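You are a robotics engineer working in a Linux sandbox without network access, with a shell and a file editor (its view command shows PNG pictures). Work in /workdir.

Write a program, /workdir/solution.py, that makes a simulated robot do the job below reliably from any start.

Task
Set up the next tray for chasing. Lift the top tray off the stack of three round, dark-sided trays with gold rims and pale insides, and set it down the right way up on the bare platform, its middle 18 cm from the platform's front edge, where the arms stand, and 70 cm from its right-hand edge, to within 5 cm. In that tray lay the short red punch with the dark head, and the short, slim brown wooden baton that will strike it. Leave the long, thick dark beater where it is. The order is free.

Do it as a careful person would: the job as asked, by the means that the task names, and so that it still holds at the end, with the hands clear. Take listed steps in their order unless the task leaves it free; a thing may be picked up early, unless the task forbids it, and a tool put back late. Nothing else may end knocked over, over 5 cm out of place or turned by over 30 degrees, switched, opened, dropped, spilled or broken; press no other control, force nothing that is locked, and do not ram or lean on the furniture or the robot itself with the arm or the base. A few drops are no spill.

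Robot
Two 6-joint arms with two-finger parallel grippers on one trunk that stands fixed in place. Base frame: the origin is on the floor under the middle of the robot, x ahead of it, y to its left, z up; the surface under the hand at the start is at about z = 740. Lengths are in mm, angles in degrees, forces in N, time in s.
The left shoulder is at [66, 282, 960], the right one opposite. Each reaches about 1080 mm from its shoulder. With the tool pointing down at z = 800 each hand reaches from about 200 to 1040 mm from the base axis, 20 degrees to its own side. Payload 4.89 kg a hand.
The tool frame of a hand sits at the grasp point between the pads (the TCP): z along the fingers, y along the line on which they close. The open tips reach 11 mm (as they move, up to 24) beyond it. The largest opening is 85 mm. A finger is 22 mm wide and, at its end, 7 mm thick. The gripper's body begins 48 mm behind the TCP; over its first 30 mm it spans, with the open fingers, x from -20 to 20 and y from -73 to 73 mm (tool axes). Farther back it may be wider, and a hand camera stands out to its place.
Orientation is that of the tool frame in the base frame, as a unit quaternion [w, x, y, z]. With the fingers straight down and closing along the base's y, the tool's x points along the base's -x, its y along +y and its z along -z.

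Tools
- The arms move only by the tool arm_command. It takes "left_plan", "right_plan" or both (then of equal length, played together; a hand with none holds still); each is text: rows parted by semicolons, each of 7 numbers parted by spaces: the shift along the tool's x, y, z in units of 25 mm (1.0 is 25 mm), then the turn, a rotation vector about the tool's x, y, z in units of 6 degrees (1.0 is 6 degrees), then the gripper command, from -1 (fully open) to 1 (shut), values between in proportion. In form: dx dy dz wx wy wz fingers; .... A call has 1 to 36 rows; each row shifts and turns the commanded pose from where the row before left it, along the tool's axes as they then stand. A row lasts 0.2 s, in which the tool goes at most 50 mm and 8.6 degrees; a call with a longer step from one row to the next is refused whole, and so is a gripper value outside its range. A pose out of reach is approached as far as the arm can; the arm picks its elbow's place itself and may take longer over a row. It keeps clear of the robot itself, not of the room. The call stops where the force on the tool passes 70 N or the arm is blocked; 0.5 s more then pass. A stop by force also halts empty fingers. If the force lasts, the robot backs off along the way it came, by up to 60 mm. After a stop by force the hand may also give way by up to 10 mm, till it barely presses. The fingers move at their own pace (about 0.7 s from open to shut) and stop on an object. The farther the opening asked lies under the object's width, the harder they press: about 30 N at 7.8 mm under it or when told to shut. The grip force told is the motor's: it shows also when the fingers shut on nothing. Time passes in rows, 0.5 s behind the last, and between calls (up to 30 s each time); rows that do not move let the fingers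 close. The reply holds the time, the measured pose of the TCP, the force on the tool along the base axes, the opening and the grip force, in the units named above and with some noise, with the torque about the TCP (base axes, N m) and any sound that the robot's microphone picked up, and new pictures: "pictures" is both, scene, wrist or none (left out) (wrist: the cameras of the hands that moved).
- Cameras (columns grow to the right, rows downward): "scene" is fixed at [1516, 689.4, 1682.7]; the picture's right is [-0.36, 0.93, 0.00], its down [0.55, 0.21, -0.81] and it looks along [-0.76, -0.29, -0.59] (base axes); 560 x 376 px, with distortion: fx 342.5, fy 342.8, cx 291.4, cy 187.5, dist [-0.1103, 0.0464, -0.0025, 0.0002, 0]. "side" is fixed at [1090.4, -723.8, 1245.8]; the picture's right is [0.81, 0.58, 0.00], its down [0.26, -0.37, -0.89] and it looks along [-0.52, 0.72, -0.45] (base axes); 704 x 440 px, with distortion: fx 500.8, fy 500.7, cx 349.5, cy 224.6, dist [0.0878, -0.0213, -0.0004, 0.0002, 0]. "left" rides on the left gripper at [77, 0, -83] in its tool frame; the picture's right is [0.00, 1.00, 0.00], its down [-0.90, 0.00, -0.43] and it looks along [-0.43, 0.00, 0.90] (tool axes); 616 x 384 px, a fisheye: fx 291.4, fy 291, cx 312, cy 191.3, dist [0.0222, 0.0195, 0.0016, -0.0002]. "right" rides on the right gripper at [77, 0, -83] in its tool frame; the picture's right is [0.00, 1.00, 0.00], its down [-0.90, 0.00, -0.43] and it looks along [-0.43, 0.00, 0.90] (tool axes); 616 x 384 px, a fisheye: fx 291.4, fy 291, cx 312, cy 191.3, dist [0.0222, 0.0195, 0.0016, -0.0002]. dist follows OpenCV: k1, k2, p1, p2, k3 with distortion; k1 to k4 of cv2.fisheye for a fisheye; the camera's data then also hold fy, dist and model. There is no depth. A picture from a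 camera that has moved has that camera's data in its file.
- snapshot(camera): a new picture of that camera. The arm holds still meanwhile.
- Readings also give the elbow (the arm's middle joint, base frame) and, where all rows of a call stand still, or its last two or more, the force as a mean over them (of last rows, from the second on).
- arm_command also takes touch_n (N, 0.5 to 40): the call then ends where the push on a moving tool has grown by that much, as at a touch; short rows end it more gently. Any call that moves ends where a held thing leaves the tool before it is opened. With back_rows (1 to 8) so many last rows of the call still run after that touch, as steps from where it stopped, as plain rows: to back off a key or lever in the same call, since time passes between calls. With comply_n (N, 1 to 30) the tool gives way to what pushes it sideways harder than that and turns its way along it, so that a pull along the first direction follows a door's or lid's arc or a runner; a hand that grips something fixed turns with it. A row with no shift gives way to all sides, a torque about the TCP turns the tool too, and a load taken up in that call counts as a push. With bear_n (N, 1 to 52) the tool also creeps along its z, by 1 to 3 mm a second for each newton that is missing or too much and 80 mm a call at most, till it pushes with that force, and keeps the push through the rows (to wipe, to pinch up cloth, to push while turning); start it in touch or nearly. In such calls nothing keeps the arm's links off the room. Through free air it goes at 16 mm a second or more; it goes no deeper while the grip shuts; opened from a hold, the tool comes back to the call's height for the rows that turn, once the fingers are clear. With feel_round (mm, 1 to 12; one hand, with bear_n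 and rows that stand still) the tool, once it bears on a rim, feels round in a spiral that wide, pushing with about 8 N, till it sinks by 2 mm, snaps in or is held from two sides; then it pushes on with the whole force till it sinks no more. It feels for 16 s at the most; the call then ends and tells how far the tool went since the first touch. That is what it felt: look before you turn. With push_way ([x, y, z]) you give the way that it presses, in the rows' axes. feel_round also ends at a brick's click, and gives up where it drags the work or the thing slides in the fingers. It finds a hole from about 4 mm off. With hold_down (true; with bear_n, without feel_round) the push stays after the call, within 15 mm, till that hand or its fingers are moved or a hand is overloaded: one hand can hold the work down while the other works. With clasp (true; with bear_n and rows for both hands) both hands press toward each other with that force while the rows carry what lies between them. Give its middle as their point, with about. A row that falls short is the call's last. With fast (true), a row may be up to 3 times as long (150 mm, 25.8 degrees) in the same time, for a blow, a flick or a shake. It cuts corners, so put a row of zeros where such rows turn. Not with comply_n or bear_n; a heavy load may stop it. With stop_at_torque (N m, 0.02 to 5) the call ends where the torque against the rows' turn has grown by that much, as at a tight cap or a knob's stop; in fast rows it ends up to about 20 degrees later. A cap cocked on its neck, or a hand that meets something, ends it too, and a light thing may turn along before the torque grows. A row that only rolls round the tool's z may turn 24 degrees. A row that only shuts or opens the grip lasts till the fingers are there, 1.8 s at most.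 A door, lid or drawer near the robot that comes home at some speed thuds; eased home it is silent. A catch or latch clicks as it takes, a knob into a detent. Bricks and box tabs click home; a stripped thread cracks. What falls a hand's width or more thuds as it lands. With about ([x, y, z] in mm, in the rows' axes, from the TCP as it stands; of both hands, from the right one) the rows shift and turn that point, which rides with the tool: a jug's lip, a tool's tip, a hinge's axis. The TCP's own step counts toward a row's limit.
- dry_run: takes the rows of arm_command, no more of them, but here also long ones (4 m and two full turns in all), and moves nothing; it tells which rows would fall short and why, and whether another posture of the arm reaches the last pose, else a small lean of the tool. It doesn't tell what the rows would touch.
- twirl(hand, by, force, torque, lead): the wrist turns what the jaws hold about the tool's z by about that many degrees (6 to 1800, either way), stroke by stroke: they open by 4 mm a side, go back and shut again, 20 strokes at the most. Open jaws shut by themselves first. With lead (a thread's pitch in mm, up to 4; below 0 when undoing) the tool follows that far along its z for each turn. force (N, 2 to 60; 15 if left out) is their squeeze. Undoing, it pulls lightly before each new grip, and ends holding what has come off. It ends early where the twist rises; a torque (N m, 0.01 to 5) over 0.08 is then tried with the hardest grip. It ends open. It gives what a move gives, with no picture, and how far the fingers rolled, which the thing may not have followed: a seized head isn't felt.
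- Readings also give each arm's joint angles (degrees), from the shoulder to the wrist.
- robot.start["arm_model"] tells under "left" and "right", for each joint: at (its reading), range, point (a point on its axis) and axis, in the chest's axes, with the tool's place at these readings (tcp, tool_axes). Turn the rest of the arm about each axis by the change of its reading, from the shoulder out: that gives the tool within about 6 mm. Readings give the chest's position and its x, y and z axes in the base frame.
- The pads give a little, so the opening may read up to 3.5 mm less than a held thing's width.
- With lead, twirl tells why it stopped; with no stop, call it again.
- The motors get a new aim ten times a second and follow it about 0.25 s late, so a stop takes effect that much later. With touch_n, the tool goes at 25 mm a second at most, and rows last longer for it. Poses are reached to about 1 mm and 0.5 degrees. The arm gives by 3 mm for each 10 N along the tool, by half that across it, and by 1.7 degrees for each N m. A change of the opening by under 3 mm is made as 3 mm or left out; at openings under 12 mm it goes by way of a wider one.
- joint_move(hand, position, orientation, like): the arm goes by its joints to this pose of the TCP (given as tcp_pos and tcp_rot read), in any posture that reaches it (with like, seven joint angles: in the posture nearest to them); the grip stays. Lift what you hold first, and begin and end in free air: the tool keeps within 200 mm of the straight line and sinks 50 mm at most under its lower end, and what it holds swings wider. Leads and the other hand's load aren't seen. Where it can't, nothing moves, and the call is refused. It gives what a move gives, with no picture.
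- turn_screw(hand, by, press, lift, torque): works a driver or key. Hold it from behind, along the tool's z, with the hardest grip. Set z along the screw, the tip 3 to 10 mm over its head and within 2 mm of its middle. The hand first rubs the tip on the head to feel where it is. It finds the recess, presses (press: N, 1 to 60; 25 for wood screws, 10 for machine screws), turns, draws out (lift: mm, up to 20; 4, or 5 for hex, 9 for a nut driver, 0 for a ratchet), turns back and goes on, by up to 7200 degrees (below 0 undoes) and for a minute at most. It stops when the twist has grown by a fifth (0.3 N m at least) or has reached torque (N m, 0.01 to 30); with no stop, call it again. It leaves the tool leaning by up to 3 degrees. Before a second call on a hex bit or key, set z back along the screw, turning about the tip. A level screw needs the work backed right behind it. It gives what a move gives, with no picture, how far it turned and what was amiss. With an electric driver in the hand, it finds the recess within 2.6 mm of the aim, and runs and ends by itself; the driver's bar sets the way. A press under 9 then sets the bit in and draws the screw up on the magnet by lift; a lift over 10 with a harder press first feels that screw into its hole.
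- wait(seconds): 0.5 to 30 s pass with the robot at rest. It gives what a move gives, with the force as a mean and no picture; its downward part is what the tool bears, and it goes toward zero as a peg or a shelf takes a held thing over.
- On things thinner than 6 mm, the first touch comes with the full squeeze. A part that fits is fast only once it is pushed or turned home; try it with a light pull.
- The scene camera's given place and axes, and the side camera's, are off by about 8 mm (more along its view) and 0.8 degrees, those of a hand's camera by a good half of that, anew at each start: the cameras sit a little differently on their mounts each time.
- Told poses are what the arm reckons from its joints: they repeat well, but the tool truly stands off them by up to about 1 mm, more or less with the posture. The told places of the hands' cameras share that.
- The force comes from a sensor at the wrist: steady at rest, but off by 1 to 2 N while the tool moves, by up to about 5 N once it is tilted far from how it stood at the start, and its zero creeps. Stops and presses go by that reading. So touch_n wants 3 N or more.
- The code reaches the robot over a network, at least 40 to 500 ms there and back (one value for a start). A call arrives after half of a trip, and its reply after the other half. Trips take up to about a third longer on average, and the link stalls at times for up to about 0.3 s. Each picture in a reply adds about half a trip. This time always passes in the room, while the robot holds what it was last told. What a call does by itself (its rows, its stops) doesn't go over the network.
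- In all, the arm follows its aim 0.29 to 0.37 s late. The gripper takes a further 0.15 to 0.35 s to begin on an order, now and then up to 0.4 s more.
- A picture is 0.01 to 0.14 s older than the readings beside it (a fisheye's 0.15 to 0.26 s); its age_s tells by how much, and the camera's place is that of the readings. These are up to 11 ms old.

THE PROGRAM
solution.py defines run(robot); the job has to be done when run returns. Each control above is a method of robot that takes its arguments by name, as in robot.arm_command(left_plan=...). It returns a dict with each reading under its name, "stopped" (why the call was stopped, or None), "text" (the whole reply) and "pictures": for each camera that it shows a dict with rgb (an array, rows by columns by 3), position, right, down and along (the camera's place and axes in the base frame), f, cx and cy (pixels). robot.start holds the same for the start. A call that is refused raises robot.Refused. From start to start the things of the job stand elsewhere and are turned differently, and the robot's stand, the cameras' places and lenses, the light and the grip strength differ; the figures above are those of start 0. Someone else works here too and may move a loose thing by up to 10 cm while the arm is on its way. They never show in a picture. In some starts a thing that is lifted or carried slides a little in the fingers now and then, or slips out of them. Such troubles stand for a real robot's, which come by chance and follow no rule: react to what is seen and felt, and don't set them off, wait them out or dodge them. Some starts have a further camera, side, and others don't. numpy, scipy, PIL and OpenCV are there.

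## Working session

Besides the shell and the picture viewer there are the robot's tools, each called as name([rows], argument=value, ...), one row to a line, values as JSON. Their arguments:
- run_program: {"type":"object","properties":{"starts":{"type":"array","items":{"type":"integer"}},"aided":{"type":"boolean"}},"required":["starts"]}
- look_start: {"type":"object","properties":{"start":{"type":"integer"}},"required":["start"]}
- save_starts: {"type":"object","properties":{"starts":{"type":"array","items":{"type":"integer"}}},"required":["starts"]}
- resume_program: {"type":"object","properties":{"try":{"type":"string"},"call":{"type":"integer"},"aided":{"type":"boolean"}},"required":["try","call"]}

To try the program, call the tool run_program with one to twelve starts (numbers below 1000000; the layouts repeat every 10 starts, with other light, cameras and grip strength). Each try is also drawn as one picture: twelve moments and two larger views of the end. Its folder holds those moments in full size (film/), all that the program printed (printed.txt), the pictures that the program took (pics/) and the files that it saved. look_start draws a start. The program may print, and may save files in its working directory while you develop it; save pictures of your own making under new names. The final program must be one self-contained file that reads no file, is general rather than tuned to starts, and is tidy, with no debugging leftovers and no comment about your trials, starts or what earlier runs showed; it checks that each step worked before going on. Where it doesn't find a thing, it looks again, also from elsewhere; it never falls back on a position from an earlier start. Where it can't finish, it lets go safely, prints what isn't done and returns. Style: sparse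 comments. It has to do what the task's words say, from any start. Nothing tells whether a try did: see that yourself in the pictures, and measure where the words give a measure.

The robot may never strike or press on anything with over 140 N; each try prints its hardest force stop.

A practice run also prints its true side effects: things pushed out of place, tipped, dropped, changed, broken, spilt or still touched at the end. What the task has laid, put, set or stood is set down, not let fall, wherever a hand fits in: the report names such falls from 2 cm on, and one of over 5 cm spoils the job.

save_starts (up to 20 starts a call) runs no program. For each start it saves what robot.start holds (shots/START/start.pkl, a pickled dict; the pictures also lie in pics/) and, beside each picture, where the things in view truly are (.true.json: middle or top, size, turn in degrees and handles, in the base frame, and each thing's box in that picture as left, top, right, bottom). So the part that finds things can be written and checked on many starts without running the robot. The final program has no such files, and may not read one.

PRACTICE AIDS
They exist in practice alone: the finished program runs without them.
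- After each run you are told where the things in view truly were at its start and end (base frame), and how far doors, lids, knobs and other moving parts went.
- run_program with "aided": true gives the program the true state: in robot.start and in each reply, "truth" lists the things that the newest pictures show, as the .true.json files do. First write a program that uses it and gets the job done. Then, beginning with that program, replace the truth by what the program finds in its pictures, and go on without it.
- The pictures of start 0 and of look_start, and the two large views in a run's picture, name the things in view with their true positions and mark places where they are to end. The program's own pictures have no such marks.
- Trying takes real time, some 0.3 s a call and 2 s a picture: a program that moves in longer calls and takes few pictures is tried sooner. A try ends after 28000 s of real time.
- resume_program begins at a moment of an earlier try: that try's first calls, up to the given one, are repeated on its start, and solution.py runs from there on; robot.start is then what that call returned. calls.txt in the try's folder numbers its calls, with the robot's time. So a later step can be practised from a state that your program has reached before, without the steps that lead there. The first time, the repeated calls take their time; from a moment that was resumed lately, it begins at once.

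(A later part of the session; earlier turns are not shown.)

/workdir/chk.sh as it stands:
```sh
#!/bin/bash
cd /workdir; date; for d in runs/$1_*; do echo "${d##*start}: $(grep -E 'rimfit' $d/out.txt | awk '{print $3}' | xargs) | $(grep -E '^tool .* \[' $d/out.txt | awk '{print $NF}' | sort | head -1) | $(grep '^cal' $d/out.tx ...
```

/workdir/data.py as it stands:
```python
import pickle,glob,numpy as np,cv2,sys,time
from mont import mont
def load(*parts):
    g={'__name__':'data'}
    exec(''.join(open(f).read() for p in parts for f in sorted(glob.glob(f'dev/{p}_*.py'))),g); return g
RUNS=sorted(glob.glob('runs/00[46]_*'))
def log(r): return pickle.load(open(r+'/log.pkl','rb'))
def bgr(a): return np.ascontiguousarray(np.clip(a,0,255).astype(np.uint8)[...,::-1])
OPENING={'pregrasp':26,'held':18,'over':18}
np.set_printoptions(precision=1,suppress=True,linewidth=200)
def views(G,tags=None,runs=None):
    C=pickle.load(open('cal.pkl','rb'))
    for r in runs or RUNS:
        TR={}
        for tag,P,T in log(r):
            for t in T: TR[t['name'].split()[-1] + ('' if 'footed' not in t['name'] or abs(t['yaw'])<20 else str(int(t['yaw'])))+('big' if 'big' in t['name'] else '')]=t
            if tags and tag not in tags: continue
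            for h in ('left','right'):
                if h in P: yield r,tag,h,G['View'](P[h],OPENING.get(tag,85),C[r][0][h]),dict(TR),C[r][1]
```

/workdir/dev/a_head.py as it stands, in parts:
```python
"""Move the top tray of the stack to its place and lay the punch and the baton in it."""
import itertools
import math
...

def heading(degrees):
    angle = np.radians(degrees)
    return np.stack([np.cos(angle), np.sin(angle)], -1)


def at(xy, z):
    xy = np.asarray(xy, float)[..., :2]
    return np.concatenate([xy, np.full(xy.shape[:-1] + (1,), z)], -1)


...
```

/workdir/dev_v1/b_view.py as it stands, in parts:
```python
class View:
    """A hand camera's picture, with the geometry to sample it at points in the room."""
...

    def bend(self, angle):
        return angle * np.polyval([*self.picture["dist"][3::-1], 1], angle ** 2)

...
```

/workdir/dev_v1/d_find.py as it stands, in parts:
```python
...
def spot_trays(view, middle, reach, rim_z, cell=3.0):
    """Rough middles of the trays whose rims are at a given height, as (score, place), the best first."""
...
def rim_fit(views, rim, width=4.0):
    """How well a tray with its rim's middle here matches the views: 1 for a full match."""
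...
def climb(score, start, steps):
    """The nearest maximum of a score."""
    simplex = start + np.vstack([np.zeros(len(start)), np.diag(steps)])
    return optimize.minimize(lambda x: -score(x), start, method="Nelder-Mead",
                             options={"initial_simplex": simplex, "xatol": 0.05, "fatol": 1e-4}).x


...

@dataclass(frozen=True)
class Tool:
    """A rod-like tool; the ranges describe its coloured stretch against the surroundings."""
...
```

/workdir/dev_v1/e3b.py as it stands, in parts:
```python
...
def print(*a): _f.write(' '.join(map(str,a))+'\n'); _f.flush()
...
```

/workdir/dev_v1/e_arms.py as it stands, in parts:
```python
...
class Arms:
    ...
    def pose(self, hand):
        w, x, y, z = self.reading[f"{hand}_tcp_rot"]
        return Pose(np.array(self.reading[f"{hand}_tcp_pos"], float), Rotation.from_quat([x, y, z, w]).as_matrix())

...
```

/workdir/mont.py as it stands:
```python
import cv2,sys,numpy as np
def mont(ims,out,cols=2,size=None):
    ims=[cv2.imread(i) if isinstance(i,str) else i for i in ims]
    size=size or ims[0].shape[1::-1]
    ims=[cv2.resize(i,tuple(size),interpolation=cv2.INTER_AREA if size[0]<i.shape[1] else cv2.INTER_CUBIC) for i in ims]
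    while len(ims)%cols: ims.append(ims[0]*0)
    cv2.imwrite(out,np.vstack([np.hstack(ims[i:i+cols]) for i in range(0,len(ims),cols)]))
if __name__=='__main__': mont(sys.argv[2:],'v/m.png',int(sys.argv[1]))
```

View /workdir/v/m.png

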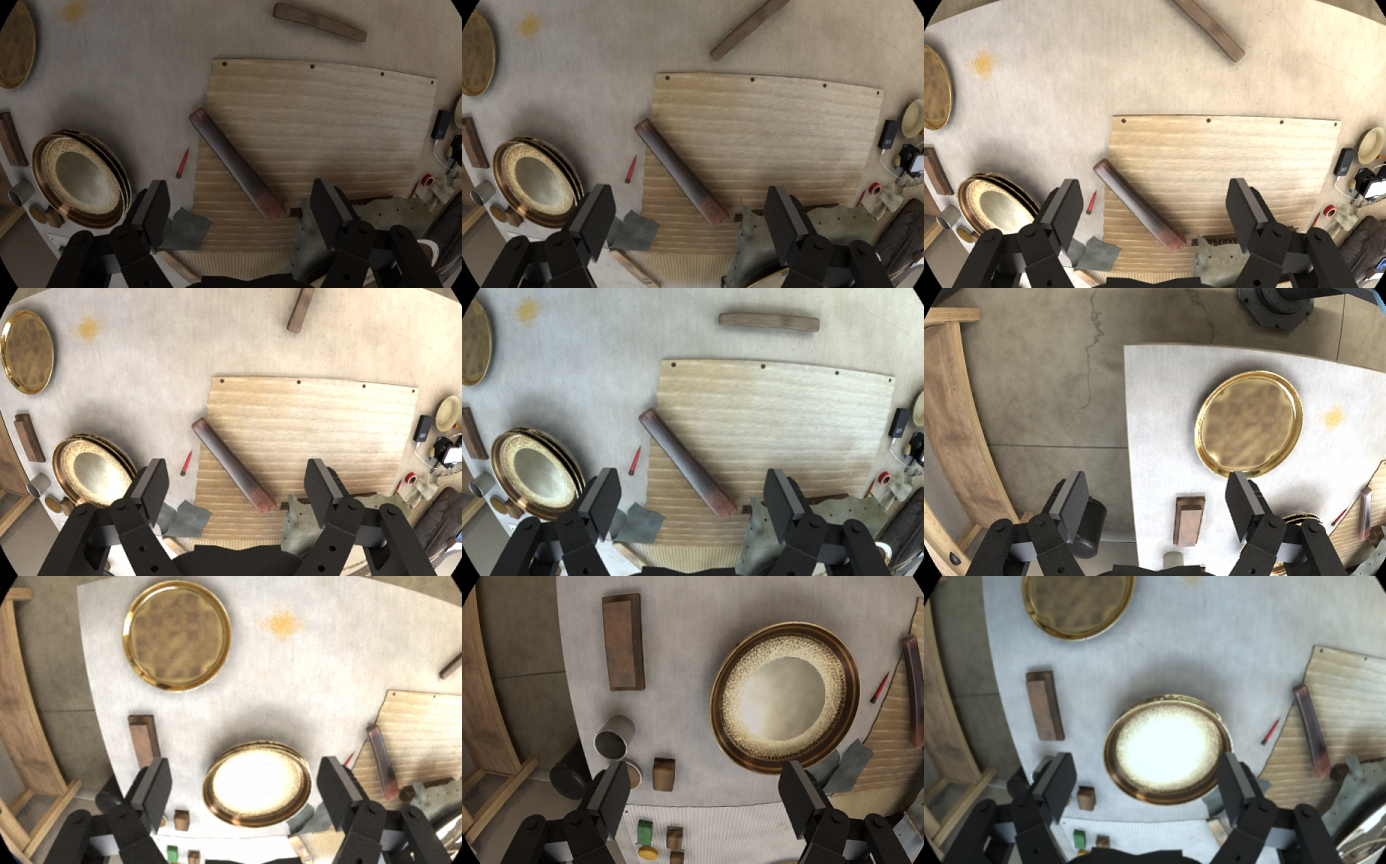

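run_program(starts=[186,195,132,110,148,137,167,165,179,160,118,103])

```text
start 186: the program ran to its end; ended at 160 s after 61 calls; force stops 0; side effects: none; picture: runs/020_start186/film.png
truly, at the start (base frame, mm): black footed tray middle [746.0, -244.0, 799.0], turned 0.0 degrees; platform front strip top [353.0, 485.0, 740.0], turned -90.0 degrees; short red punch middle [716.0, 28.0, 744.0], turned 66.0 degrees; short wooden baton middle [409.0, 317.0, 751.0], turned -100.0 degrees; tarnished brass plate middle [375.0, -430.0, 751.0], turned -90.0 degrees; dark wooden beater middle [726.0, 161.0, 766.0], turned 35.0 degrees; black footed tray middle [747.0, -242.0, 782.0], turned -45.0 degrees; black footed tray middle [748.0, -240.0, 765.0], turned -90.0 degrees; oilstone middle [650.0, -540.0, 757.0], turned 0.0 degrees
truly, at the end (base frame, mm): black footed tray middle [395.0, 18.0, 765.0], turned 1.0 degrees; platform front strip top [353.0, 485.0, 740.0], turned -90.0 degrees; short red punch middle [464.0, 1.0, 761.0], turned 165.0 degrees; short wooden baton middle [395.0, 17.0, 768.0], turned -100.0 degrees; tarnished brass plate middle [375.0, -430.0, 751.0], turned -90.0 degrees
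Done: the tray is at its place, with the punch and the baton in it.

start 195: the program ran to its end; ended at 143 s after 61 calls; force stops 0; side effects: none; picture: runs/020_start195/film.png
truly, at the start (base frame, mm): black footed tray middle [746.0, -194.0, 799.0], turned 0.0 degrees; platform front strip top [353.0, 535.0, 740.0], turned -90.0 degrees; short red punch middle [716.0, 78.0, 744.0], turned 66.0 degrees; short wooden baton middle [388.0, 338.0, 751.0], turned 134.0 degrees; black footed tray middle [747.0, -192.0, 782.0], turned -45.0 degrees; black footed tray middle [748.0, -190.0, 765.0], turned -90.0 degrees; tarnished brass plate middle [375.0, -380.0, 751.0], turned -90.0 degrees; dark wooden beater middle [726.0, 211.0, 766.0], turned 35.0 degrees; oilstone middle [650.0, -490.0, 757.0], turned 0.0 degrees
truly, at the end (base frame, mm): black footed tray middle [400.0, 67.0, 765.0], turned 1.0 degrees; platform front strip top [353.0, 535.0, 740.0], turned -90.0 degrees; short red punch middle [447.0, 109.0, 761.0], turned 45.0 degrees; short wooden baton middle [398.0, 66.0, 768.0], turned 134.0 degrees; oilstone middle [650.0, -490.0, 757.0], turned 0.0 degrees; tarnished brass plate middle [375.0, -380.0, 751.0], turned -90.0 degrees
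Done: the tray is at its place, with the punch and the baton in it.

start 132: the program ran to its end; ended at 142 s after 61 calls; force stops 0; side effects: none; picture: runs/020_start132/film.png
truly, at the start (base frame, mm): black footed tray middle [846.0, -245.0, 799.0], turned 0.0 degrees; platform front strip top [453.0, 485.0, 740.0], turned -90.0 degrees; short red punch middle [816.0, 28.0, 744.0], turned 66.0 degrees; short wooden baton middle [401.0, 281.0, 751.0], turned 48.0 degrees; black footed tray middle [847.0, -242.0, 782.0], turned -45.0 degrees; tarnished brass plate middle [475.0, -430.0, 751.0], turned -90.0 degrees; dark wooden beater middle [826.0, 161.0, 766.0], turned 35.0 degrees
truly, at the end (base frame, mm): black footed tray middle [505.0, 19.0, 765.0], turned 3.0 degrees; platform front strip top [453.0, 485.0, 740.0], turned -90.0 degrees; short red punch middle [557.0, -31.0, 761.0], turned 135.0 degrees; short wooden baton middle [507.0, 20.0, 768.0], turned 48.0 degrees; tarnished brass plate middle [475.0, -430.0, 751.0], turned -90.0 degrees
Done: the tray is at its place, with the punch and the baton in it.

start 110: the program ran to its end; ended at 162 s after 61 calls; force stops 0; side effects: none; picture: runs/020_start110/film.png
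truly, at the start (base frame, mm): black footed tray middle [796.0, -195.0, 799.0], turned 0.0 degrees; platform front strip top [403.0, 535.0, 740.0], turned -90.0 degrees; short red punch middle [766.0, 78.0, 744.0], turned 66.0 degrees; short wooden baton middle [341.0, 359.0, 751.0], turned -18.0 degrees; black footed tray middle [797.0, -192.0, 782.0], turned -45.0 degrees; black footed tray middle [798.0, -190.0, 765.0], turned -90.0 degrees; oilstone middle [700.0, -490.0, 757.0], turned 0.0 degrees; tarnished brass plate middle [425.0, -380.0, 751.0], turned -90.0 degrees; punch tin middle [880.0, -520.0, 775.0], turned -90.0 degrees
truly, at the end (base frame, mm): black footed tray middle [447.0, 68.0, 765.0], turned 1.0 degrees; platform front strip top [403.0, 535.0, 740.0], turned -90.0 degrees; short red punch middle [419.0, 4.0, 761.0], turned 66.0 degrees; short wooden baton middle [442.0, 69.0, 768.0], turned -19.0 degrees; tarnished brass plate middle [425.0, -380.0, 751.0], turned -90.0 degrees
Done: the tray is at its place, with the punch and the baton in it.

start 148: the program ran to its end; ended at 176 s after 63 calls; force stops 0; side effects: none; picture: runs/020_start148/film.png
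truly, at the start (base frame, mm): black footed tray middle [746.0, -194.0, 799.0], turned 0.0 degrees; platform front strip top [353.0, 535.0, 740.0], turned -90.0 degrees; short red punch middle [716.0, 78.0, 744.0], turned 66.0 degrees; short wooden baton middle [408.0, 361.0, 751.0], turned 92.0 degrees; black footed tray middle [747.0, -192.0, 782.0], turned -45.0 degrees; black footed tray middle [748.0, -190.0, 765.0], turned -90.0 degrees; tarnished brass plate middle [375.0, -380.0, 751.0], turned -90.0 degrees; dark wooden beater middle [726.0, 211.0, 766.0], turned 35.0 degrees; oilstone middle [650.0, -490.0, 757.0], turned 0.0 degrees
truly, at the end (base frame, mm): black footed tray middle [395.0, 68.0, 765.0], turned 0.0 degrees; platform front strip top [353.0, 535.0, 740.0], turned -90.0 degrees; short red punch middle [460.0, 68.0, 761.0], turned -1.0 degrees; short wooden baton middle [394.0, 70.0, 768.0], turned 92.0 degrees; tarnished brass plate middle [375.0, -380.0, 751.0], turned -90.0 degrees; oilstone middle [650.0, -490.0, 757.0], turned 0.0 degrees
Done: the tray is at its place, with the punch and the baton in it.

start 137: the program ran to its end; ended at 164 s after 61 calls; force stops 0; side effects: none; picture: runs/020_start137/film.png
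truly, at the start (base frame, mm): black footed tray middle [846.0, -245.0, 799.0], turned 0.0 degrees; platform front strip top [453.0, 485.0, 740.0], turned -90.0 degrees; short red punch middle [816.0, 28.0, 744.0], turned 66.0 degrees; short wooden baton middle [471.0, 381.0, 751.0], turned 129.0 degrees; tarnished brass plate middle [475.0, -430.0, 751.0], turned -90.0 degrees; dark wooden beater middle [826.0, 161.0, 766.0], turned 35.0 degrees; red graver middle [993.0, 438.0, 915.0], turned 53.0 degrees
truly, at the end (base frame, mm): black footed tray middle [495.0, 22.0, 765.0], turned 3.0 degrees; platform front strip top [453.0, 485.0, 740.0], turned -90.0 degrees; short red punch middle [546.0, 71.0, 761.0], turned 44.0 degrees; short wooden baton middle [493.0, 26.0, 768.0], turned 128.0 degrees; tarnished brass plate middle [475.0, -430.0, 751.0], turned -90.0 degrees
Done: the tray is at its place, with the punch and the baton in it.

start 167: the program ran to its end; ended at 180 s after 61 calls; force stops 0; side effects: none; picture: runs/020_start167/film.png
truly, at the start (base frame, mm): black footed tray middle [846.0, -245.0, 799.0], turned 0.0 degrees; platform front strip top [453.0, 485.0, 740.0], turned -90.0 degrees; short red punch middle [816.0, 28.0, 744.0], turned 66.0 degrees; short wooden baton middle [471.0, 381.0, 751.0], turned 129.0 degrees; dark wooden beater middle [826.0, 161.0, 766.0], turned 35.0 degrees; tarnished brass plate middle [475.0, -430.0, 751.0], turned -90.0 degrees
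truly, at the end (base frame, mm): black footed tray middle [502.0, 22.0, 765.0], turned 3.0 degrees; platform front strip top [453.0, 485.0, 740.0], turned -90.0 degrees; short red punch middle [552.0, 73.0, 761.0], turned 45.0 degrees; short wooden baton middle [500.0, 25.0, 768.0], turned 129.0 degrees; tarnished brass plate middle [475.0, -430.0, 751.0], turned -90.0 degrees
Done: the tray is at its place, with the punch and the baton in it.

start 165: the program ran to its end; ended at 166 s after 61 calls; force stops 0; side effects: none; picture: runs/020_start165/film.png
truly, at the start (base frame, mm): black footed tray middle [746.0, -194.0, 799.0], turned 0.0 degrees; platform front strip top [353.0, 535.0, 740.0], turned -90.0 degrees; short red punch middle [716.0, 78.0, 744.0], turned 66.0 degrees; short wooden baton middle [388.0, 338.0, 751.0], turned 134.0 degrees; black footed tray middle [747.0, -192.0, 782.0], turned -45.0 degrees; oilstone middle [650.0, -490.0, 757.0], turned 0.0 degrees; black footed tray middle [748.0, -190.0, 765.0], turned -90.0 degrees; punch tin middle [830.0, -520.0, 775.0], turned -90.0 degrees; brown felt block middle [940.0, -430.0, 760.0], turned -5.0 degrees; dark wooden beater middle [726.0, 211.0, 766.0], turned 35.0 degrees; tin of oil-soaked felt middle [950.0, -530.0, 750.0], turned -90.0 degrees; tarnished brass plate middle [375.0, -380.0, 751.0], turned -90.0 degrees
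truly, at the end (base frame, mm): black footed tray middle [397.0, 68.0, 765.0], turned 2.0 degrees; platform front strip top [353.0, 535.0, 740.0], turned -90.0 degrees; short red punch middle [444.0, 112.0, 761.0], turned 45.0 degrees; short wooden baton middle [394.0, 71.0, 768.0], turned 134.0 degrees; oilstone middle [650.0, -490.0, 757.0], turned 0.0 degrees; tarnished brass plate middle [375.0, -380.0, 751.0], turned -90.0 degrees
Done: the tray is at its place, with the punch and the baton in it.

start 179: the program ran to its end; ended at 161 s after 62 calls; force stops 0; side effects: none; picture: runs/020_start179/film.png
truly, at the start (base frame, mm): black footed tray middle [746.0, -244.0, 799.0], turned 0.0 degrees; platform front strip top [353.0, 485.0, 740.0], turned -90.0 degrees; short red punch middle [716.0, 28.0, 744.0], turned 66.0 degrees; short wooden baton middle [325.0, 469.0, 751.0], turned 51.0 degrees; red graver middle [893.0, 438.0, 915.0], turned 53.0 degrees; black footed tray middle [747.0, -242.0, 782.0], turned -45.0 degrees; black footed tray middle [748.0, -240.0, 765.0], turned -90.0 degrees; dark wooden beater middle [726.0, 161.0, 766.0], turned 35.0 degrees; tarnished brass plate middle [375.0, -430.0, 751.0], turned -90.0 degrees
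truly, at the end (base frame, mm): black footed tray middle [391.0, 15.0, 765.0], turned 3.0 degrees; platform front strip top [353.0, 485.0, 740.0], turned -90.0 degrees; short red punch middle [341.0, 63.0, 761.0], turned 135.0 degrees; short wooden baton middle [391.0, 12.0, 768.0], turned 51.0 degrees; tarnished brass plate middle [375.0, -430.0, 751.0], turned -90.0 degrees
Done: the tray is at its place, with the punch and the baton in it.

start 160: the program ran to its end; ended at 152 s after 61 calls; force stops 0; side effects: none; picture: runs/020_start160/film.png
truly, at the start (base frame, mm): black footed tray middle [796.0, -195.0, 799.0], turned 0.0 degrees; platform front strip top [403.0, 535.0, 740.0], turned -90.0 degrees; short red punch middle [766.0, 78.0, 744.0], turned 66.0 degrees; short wooden baton middle [341.0, 359.0, 751.0], turned -18.0 degrees; black footed tray middle [797.0, -192.0, 782.0], turned -45.0 degrees; black footed tray middle [798.0, -190.0, 765.0], turned -90.0 degrees; dark wooden beater middle [776.0, 211.0, 766.0], turned 35.0 degrees; oilstone middle [700.0, -490.0, 757.0], turned 0.0 degrees; tarnished brass plate middle [425.0, -380.0, 751.0], turned -90.0 degrees
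truly, at the end (base frame, mm): black footed tray middle [447.0, 69.0, 765.0], turned 4.0 degrees; platform front strip top [403.0, 535.0, 740.0], turned -90.0 degrees; short red punch middle [474.0, 135.0, 761.0], turned 66.0 degrees; short wooden baton middle [451.0, 69.0, 768.0], turned -19.0 degrees; tarnished brass plate middle [425.0, -380.0, 751.0], turned -90.0 degrees
Done: the tray is at its place, with the punch and the baton in it.

start 118: the program ran to its end; ended at 165 s after 61 calls; force stops 0; side effects: none; picture: runs/020_start118/film.png
truly, at the start (base frame, mm): black footed tray middle [746.0, -194.0, 799.0], turned 0.0 degrees; platform front strip top [353.0, 535.0, 740.0], turned -90.0 degrees; short red punch middle [716.0, 78.0, 744.0], turned 66.0 degrees; short wooden baton middle [408.0, 361.0, 751.0], turned 92.0 degrees; black footed tray middle [747.0, -192.0, 782.0], turned -45.0 degrees; black footed tray middle [748.0, -190.0, 765.0], turned -90.0 degrees; oilstone middle [650.0, -490.0, 757.0], turned 0.0 degrees; tarnished brass plate middle [375.0, -380.0, 751.0], turned -90.0 degrees; dark wooden beater middle [726.0, 211.0, 766.0], turned 35.0 degrees
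truly, at the end (base frame, mm): black footed tray middle [402.0, 69.0, 765.0], turned 2.0 degrees; platform front strip top [353.0, 535.0, 740.0], turned -90.0 degrees; short red punch middle [338.0, 67.0, 761.0], turned -1.0 degrees; short wooden baton middle [402.0, 69.0, 768.0], turned 92.0 degrees; tarnished brass plate middle [375.0, -380.0, 751.0], turned -90.0 degrees; oilstone middle [650.0, -490.0, 757.0], turned 0.0 degrees
Done: the tray is at its place, with the punch and the baton in it.

start 103: the program ran to its end; ended at 171 s after 63 calls; force stops 0; side effects: none; picture: runs/020_start103/film.png
truly, at the start (base frame, mm): black footed tray middle [796.0, -345.0, 799.0], turned 0.0 degrees; platform front strip top [403.0, 385.0, 740.0], turned -90.0 degrees; short red punch middle [766.0, -72.0, 744.0], turned 66.0 degrees; short wooden baton middle [314.0, 334.0, 751.0], turned -78.0 degrees; black footed tray middle [797.0, -342.0, 782.0], turned -45.0 degrees; black footed tray middle [798.0, -340.0, 765.0], turned -90.0 degrees; oilstone middle [700.0, -640.0, 757.0], turned 0.0 degrees; tarnished brass plate middle [425.0, -530.0, 751.0], turned -90.0 degrees; punch tin middle [880.0, -670.0, 775.0], turned -90.0 degrees; dark wooden beater middle [776.0, 61.0, 766.0], turned 35.0 degrees; brown felt block middle [990.0, -580.0, 760.0], turned -5.0 degrees
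truly, at the end (base frame, mm): black footed tray middle [448.0, -78.0, 765.0], turned 1.0 degrees; platform front strip top [403.0, 385.0, 740.0], turned -90.0 degrees; short red punch middle [510.0, -64.0, 761.0], turned 15.0 degrees; short wooden baton middle [445.0, -76.0, 768.0], turned -78.0 degrees
Done: the tray is at its place, with the punch and the baton in it.
```

```bash
/workdir/chk.sh 015
```

```text
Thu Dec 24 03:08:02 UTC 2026
runs/015_*:  |  | grep: runs/015_*/out.txt: No such file or directory
grep: runs/015_*/out.txt: No such file or directory
grep: runs/015_*/out.txt: No such file or directory
grep: runs/015_*/out.txt: No such file or directory
```

```bash
cd /workdir; ./chk.sh 020; grep -E "^tool|reach" runs/020_start148/out.txt | cut -c1-100; grep -h "^platform" runs/020_*/out.txt | cut -c25-; for d in runs/020_*; do grep -h "^tray" $d/out.txt | awk '{print $NF}' | xargs; done
```

```text
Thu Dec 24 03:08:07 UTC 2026
103: 0.57 0.69 | 0.84 | 739.8 597)
110: 0.57 0.70 | 0.87 | 739.9 587)
118: 0.59 0.68 | 0.89 | 739.6 580)
132: 0.51 0.70 | 0.88 | 740.1 627)
137: 0.58 0.68 | 0.89 | 740.0 642)
148: 0.51 0.69 | 0.89 | 739.8 568)
160: 0.59 0.64 | 0.84 | 739.9 574)
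165: 0.57 0.71 | 0.89 | 739.7 600)
167: 0.57 0.56 | 0.90 | 738.8 538)
179: 0.57 0.63 | 0.86 | 739.2 550)
186: 0.56 0.68 | 0.88 | 739.9 494)
195: 0.56 0.67 | 0.90 | 739.7 557)
tool baton survey [408.9 359.4] -88.4 0.89
tool punch survey [715.9  79.5] -24.6 0.96
tool baton inspect False
tool punch inspect False
  reach False {'left': array([ 15.,   0., -34.]), 'right': array([15.,  0., 34.])}
  reach False {'left': array([ 25.,   0., -34.]), 'right': array([25.,  0., 34.])}
  reach True {'left': array([  0.,   0., -34.]), 'right': array([ 0.,  0., 34.])}
tool baton inspect False
tool punch inspect False
  reach True {'left': array([-88.4,   0. ,   0. ])}
tool baton approach [408.9 361.4] -88.1 0.91
  reach True {'left': array([-88.1,   0. ,   0. ])}
tool baton inspect [393.9  68.9] -88.0 0.98
tool punch inspect False
  reach True {'right': array([-24.6,   0. ,   0. ])}
tool punch approach [717.1  76.4] -22.8 0.97
  reach True {'right': array([-90.,   0.,   0.])}
tool baton inspect [393.9  70.1] -88.1 0.97
tool punch inspect [459.1  70.1] -90.3 0.97
=array([ 270. , -779.2]), angle=0.25) [447.  -78.4]
=array([ 268.7, -631.1]), angle=0.0) [448.7  68.9]
=array([ 221.7, -631. ]), angle=0.25) [398.7  69.7]
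=array([ 318.8, -681.8]), angle=0.0) [498.8  18.2]
=array([ 318.2, -678.2]), angle=0.0) [498.2  21.8]
=array([ 219.3, -632.9]), angle=0.25) [396.2  67.8]
=array([ 267.8, -632. ]), angle=0.0) [447.8  68. ]
=array([ 220.4, -631.9]), angle=0.25) [397.3  68.9]
=array([ 316.6, -679.9]), angle=0.0) [496.6  20.1]
=array([ 218.1, -681.8]), angle=0.0) [398.1  18.2]
=array([ 223.7, -681.8]), angle=0.5) [397.6  19.7]
=array([ 220.2, -634.2]), angle=0.25) [397.1  66.5]
0.90 0.90 0.79 0.89 0.69 0.89
0.90 0.90 0.78 0.90 0.86 0.90
0.89 0.90 0.69 0.89 0.82 0.90
0.86 0.88 0.77 0.87 0.78 0.89
0.87 0.87 0.77 0.86 0.76 0.87
0.90 0.90 0.69 0.89 0.65 0.90
0.88 0.89 0.77 0.88 0.81 0.89
0.88 0.88 0.76 0.87 0.71 0.88
0.88 0.89 0.79 0.89 0.79 0.89
0.90 0.89 0.74 0.89 0.84 0.89
0.89 0.90 0.73 0.89 0.60 0.90
0.91 0.90 0.76 0.90 0.75 0.90
```

```bash
cd /workdir; head -24 runs/020_start148/out.txt | cut -c1-200; sed -n 10,18p runs/020_start148/calls.txt | cut -c1-300; python3 - <<'EOF'
import pickle,numpy as np
np.set_printoptions(precision=0,suppress=True,linewidth=200)
A=[]
for s in list(range(20))+list(range(100,200)):
    S=pickle.load(open(f'shots/{s}/start.pkl','rb'))
    A.append([s,*S['left_tcp_pos'],*S['right_tcp_pos'],*S['left_joint angles'],*S['right_joint angles'],*np.array(S['left_tcp_rot'])*100,*np.array(S['right_tcp_rot'])*100])
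A=np.array(A); print(A.min(0)); print(A.max(0)); print(A[A[:,0]==148])
EOF
```

```text
   mv 2.5 True l [ 513.5  399.4 1172.2] F[ 0.3 -0.5  1.5] w85.3 e0.7/0.2 r [ 514.1 -399.6 1171.4] F[ 0.3  1.  -0.9] w85.3 e0.7/0.4 
  look 0 ('left', 'right')
   mv 7.8 True l [525.9 263.9 987.7] F[1.6 1.2 1.2] w85.3 e0.7/0.1 r [ 526.6 -263.7  988.1] F[-0.6 -0.6 -1.2] w85.3 e0.4/0.2 
  look 2 ('left', 'right')
   mv 13.6 True l [ 637.   279.8 1116.7] F[-0.1  0.   0. ] w85.3 e0.4/0.2 r [ 637.4 -279.5 1116.9] F[-0.4 -0.3  0.2] w85.3 e0.6/0.3 
  look 4 ('left', 'right')
   mv 18.9 True l [ 622.7  281.2 1019.8] F[-0.6 -0.4  0.7] w85.3 e0.9/0.3 r [ 622.8 -281.5 1019.7] F[-0.3  0.7  1.2] w85.3 e0.7/0.3 
  look 6 ('left', 'right')
cal ({'left': array([ 4.1,  0.5, -2.3, -0.3, -0.3, -0.1]), 'right': array([-1.2, -2.3, -8.2, -0.2,  0.3,  0.6])}, 739.8813505385332, 568)
platform Platform(corner=array([ 219.3, -632.9]), angle=0.25) [396.2  67.8]
tool baton survey [408.9 359.4] -88.4 0.89
tool punch survey [715.9  79.5] -24.6 0.96
   mv 33.2 True l [ 514.1  399.  1171.4] F[ 0.8 -0.9  1. ] w85.3 e1.1/0.2 
   mv 36.7 True r [ 781.2 -192.6 1001. ] F[-0.4  0.6 -0.5] w85.3 e1.2/0.2 
  look 8 ('right',)
tray [ 745.7 -195.2  826.1] 0.90
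tool baton inspect False
tool punch inspect False
  reach False {'left': array([ 15.,   0., -34.]), 'right': array([15.,  0., 34.])}
  reach False {'left': array([ 25.,   0., -34.]), 'right': array([25.,  0., 34.])}
  reach True {'left': array([  0.,   0., -34.]), 'right': array([ 0.,  0., 34.])}
   mv 45.1 True l [745.5 -29.1 869.7] F[1.7 1.4 1. ] w25.5 e1.4/0.2 r [ 745.5 -361.9  869. ] F[-0.7 -1.3 -1.4] w26.1 e0.9/0.0 
  look 9 ('left', 'right')
rimfit take_tray 0.51
10 36.7 s arm_command
11 37.9 s arm_command
12 39.2 s dry_run
13 39.7 s dry_run
14 40.1 s dry_run
15 45.1 s arm_command
16 46.4 s arm_command
17 50.0 s arm_command
18 52.2 s arm_command
[   0.  491.   81. 1036.  382. -622. 1035.   -8.   -8.    0.   80.   90.   90.   -8.  -53.  -18.    0.   80.   90.   90.  -53.   -0.   -0.  100.   -0.   -0.   -0.  100.   -0.]
[ 199.  659.  361. 1145.  691. -152. 1144.   22.   16.    0.  107.  106.   90.   21.   15.   21.    0.  119.  106.   90.   15.    0.    0.  100.    0.    0.    0.  100.    0.]
[[ 148.  516.  220. 1079.  531. -178. 1042.    8.   -1.    0.  100.   99.   90.    8.   12.    4.    0.  100.  105.   90.   12.    0.    0.  100.    0.    0.    0.  100.    0.]]
```

View /workdir/runs/020_start148/film.png

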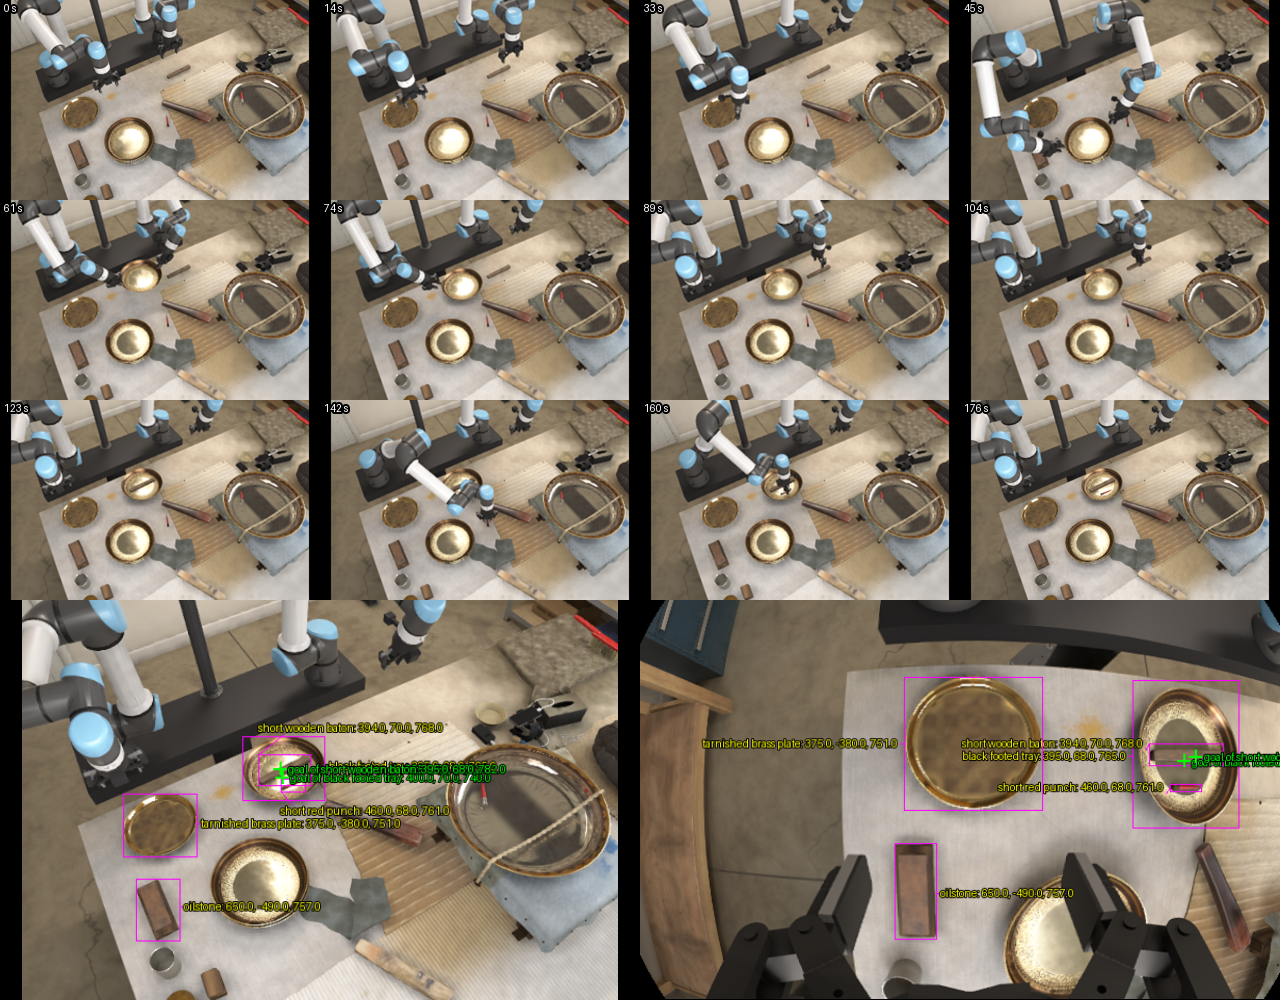

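```bash
cd /workdir && cp -r dev dev_v2 && python3 - <<'EOF'
def rep(a,b):
    global s
    assert s.count(a)==1,a
    s=s.replace(a,b)
p='dev/a_head.py'; s=open(p).read()
rep("import itertools","import copy\nimport itertools")
rep('''def heading(degrees):''','''def tilted(lean):
    return Rotation.from_rotvec([*lean, 0], degrees=True).as_matrix()


def heading(degrees):''')
rep("DOWN = ","LEVEL = np.zeros(2)\nDOWN = ")
open(p,'w').write(s)
p='dev/b_view.py'; s=open(p).read()
rep('''    def bend(self''','''    def levelled(self, pivot, lean):
        """The same picture, with the room turned about a point so that a leaning thing is level."""
        view, back = copy.copy(self), tilted(lean).T
        view.eye, view.axes = pivot + back @ (self.eye - pivot), back @ self.axes
        return view

    def bend(self''')
open(p,'w').write(s)
p='dev/d_find.py'; s=open(p).read()
rep('''@dataclass(frozen=True)
class Tool''','''def measure_leaning_tray(views, near, heights):
    """Middle of the rim and the lean of a tray that is not level, or None."""
    def fit(pose, width=4.0):
        return rim_fit([view.levelled(pose[:3], pose[3:]) for view in views], pose[:3], width)

    starts = []
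    for z, degrees, axis in itertools.product(heights, (12, 24), heading(np.arange(0, 360, 30))):
        pivot, lean = at(near, z), degrees * axis
        for _, rim in spot_trays(views[0].levelled(pivot, lean), pivot, 80, z)[:1]:
            starts.append(np.r_[pivot + tilted(lean) @ (rim - pivot), lean])
    poses = [climb(fit, start, [2, 2, 4, 3, 3]) for start in sorted(starts, key=fit)[-6:]]
    poses = [pose for pose in poses if fit(pose) > 0.6 and np.linalg.norm(pose[3:]) > 3]
    return np.split(climb(lambda pose: fit(pose, 1.2), max(poses, key=fit), [1] * 5), [3]) if poses else None


@dataclass(frozen=True)
class Tool''')
open(p,'w').write(s)
EOF
cat > t_lean.py <<'EOF'
from data import *
G=load('a','b','c','d')
for r,near in (('011_start18',(694,-155)),('011_start19',(590,-125)),('011_start16',(450,-20)),('011_start14',(746,-244))):
    V=[G['View'](*v) for v in pickle.load(open(f'runs/{r}/views.pkl','rb'))[11:19]]
    print(r,[v.eye for v in V[:5]])
    for idx in ([0],[0,1],[0,3]):
        t=time.process_time(); m=G['measure_leaning_tray']([V[i] for i in idx],np.array(near),(810,835))
        if m: print(idx,m,m[0]-25.5*G['tilted'](m[1])[:,2],'%.2f'%G['rim_fit']([V[i].levelled(*m) for i in idx],m[0]),time.process_time()-t)
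        else: print(idx,None)
        if r[-2:] in('16','14'): break
EOF
python3 t_lean.py
```

```text
011_start18 [array([ 694.1, -148.2, 1115.6]), array([569.8,  27.6, 937.8]), array([ 672.1, -387.8,  950.2]), array([ 693.5, -157.9, 1115.9]), array([ 689.1, -161.2, 1115.9])]
[0] [array([ 712. , -160. ,  837.2]), array([-0.1, 16.5])] [ 704.8 -160.   812.7] 0.66 1.223392021
[0, 1] None
[0, 3] [array([ 681.7, -168.2,  834.7]), array([ 3.9, -9.8])] [ 686.  -166.4  809.7] 0.58 1.4649496550000003
011_start19 [array([ 593.3, -126.5, 1102.8]), array([ 593.8, -123. , 1103.3]), array([ 480.6,  398. , 1270.6]), array([ 485.3, -400.4, 1273.3]), array([ 748.1, -244.8, 1103.8])]
[0] [array([ 575.9, -120.2,  825.8]), array([-14.3, -19.5])] [ 584.3 -126.4  802.5] 0.73 1.2041125699999995
[0, 1] [array([ 576.1, -120.5,  826. ]), array([-14.2, -19.6])] [ 584.6 -126.6  802.7] 0.74 1.4545096700000002
[0, 3] [array([ 575.7, -119.9,  825.9]), array([-14.7, -19.9])] [ 584.3 -126.3  802.8] 0.72 1.7079380960000012
011_start16 [array([ 450. ,  -19.2, 1112.2]), array([320.1, 151.2, 900.6]), array([ 432.4, -258.8,  899.9]), array([ 398.3,   20.9, 1112.5]), array([394.7, 238.5, 933.2])]
[0] [array([448.6, -36.3, 791.7]), array([-0.4, -4.9])] [450.8 -36.4 766.3] 0.89 1.2303110230000005
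011_start14 [array([ 745.1, -243. , 1112.8]), array([622.2, -64.4, 932.1]), array([ 727.9, -474.9,  942.2]), array([ 396.9,   20.4, 1112.3]), array([314.5, 240.5, 916.6])]
[0] [array([ 741.3, -252.3,  826.8]), array([ 2.9, -4.8])] [ 743.4 -251.   801.4] 0.91 1.1431525699999998
```

```bash
cd /workdir && cat > t_lean2.py <<'EOF'
from data import *
G=load('a','b','c','d'); globals().update({k:v for k,v in G.items() if k[0]!='_'})
V=[View(*v) for v in pickle.load(open(f'runs/011_start18/views.pkl','rb'))[11:19]]
for idx in ([0],[0,1,2]):
    fit=lambda p,w=4:rim_fit([V[i].levelled(p[:3],p[3:]) for i in idx],p[:3],w)
    p=climb(fit,np.array([710,-169,843,9,11.]),[2,2,4,3,3]); p=climb(fit,p,[2,2,4,3,3]); print(p,fit(p)*100,p[:3]-25.5*tilted(p[3:])[:,2])
    p=climb(fit,np.array([700,-161,843,-9,-11.]),[2,2,4,3,3]);p=climb(fit,p,[2,2,4,3,3]); print(p,fit(p)*100,p[:3]-25.5*tilted(p[3:])[:,2])
mont([bgr(v.rgb) for v in V[:3]],'v/m.png',3,(462,288))
EOF
python3 t_lean2.py
```

```text
[ 709.7 -167.1  842.7    7.4    9.4] 84.554474 [ 705.6 -163.8  817.7]
[ 697.1 -161.6  851.5   -9.4   -7.8] 28.160664 [ 700.6 -165.7  826.6]
[ 710.8 -166.1  843.3    7.    10.8] 75.67335 [ 706.  -163.   818.5]
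[ 699.2 -164.4  851.1   -9.2   -8.1] 15.357165 [ 702.8 -168.5  826.1]
```

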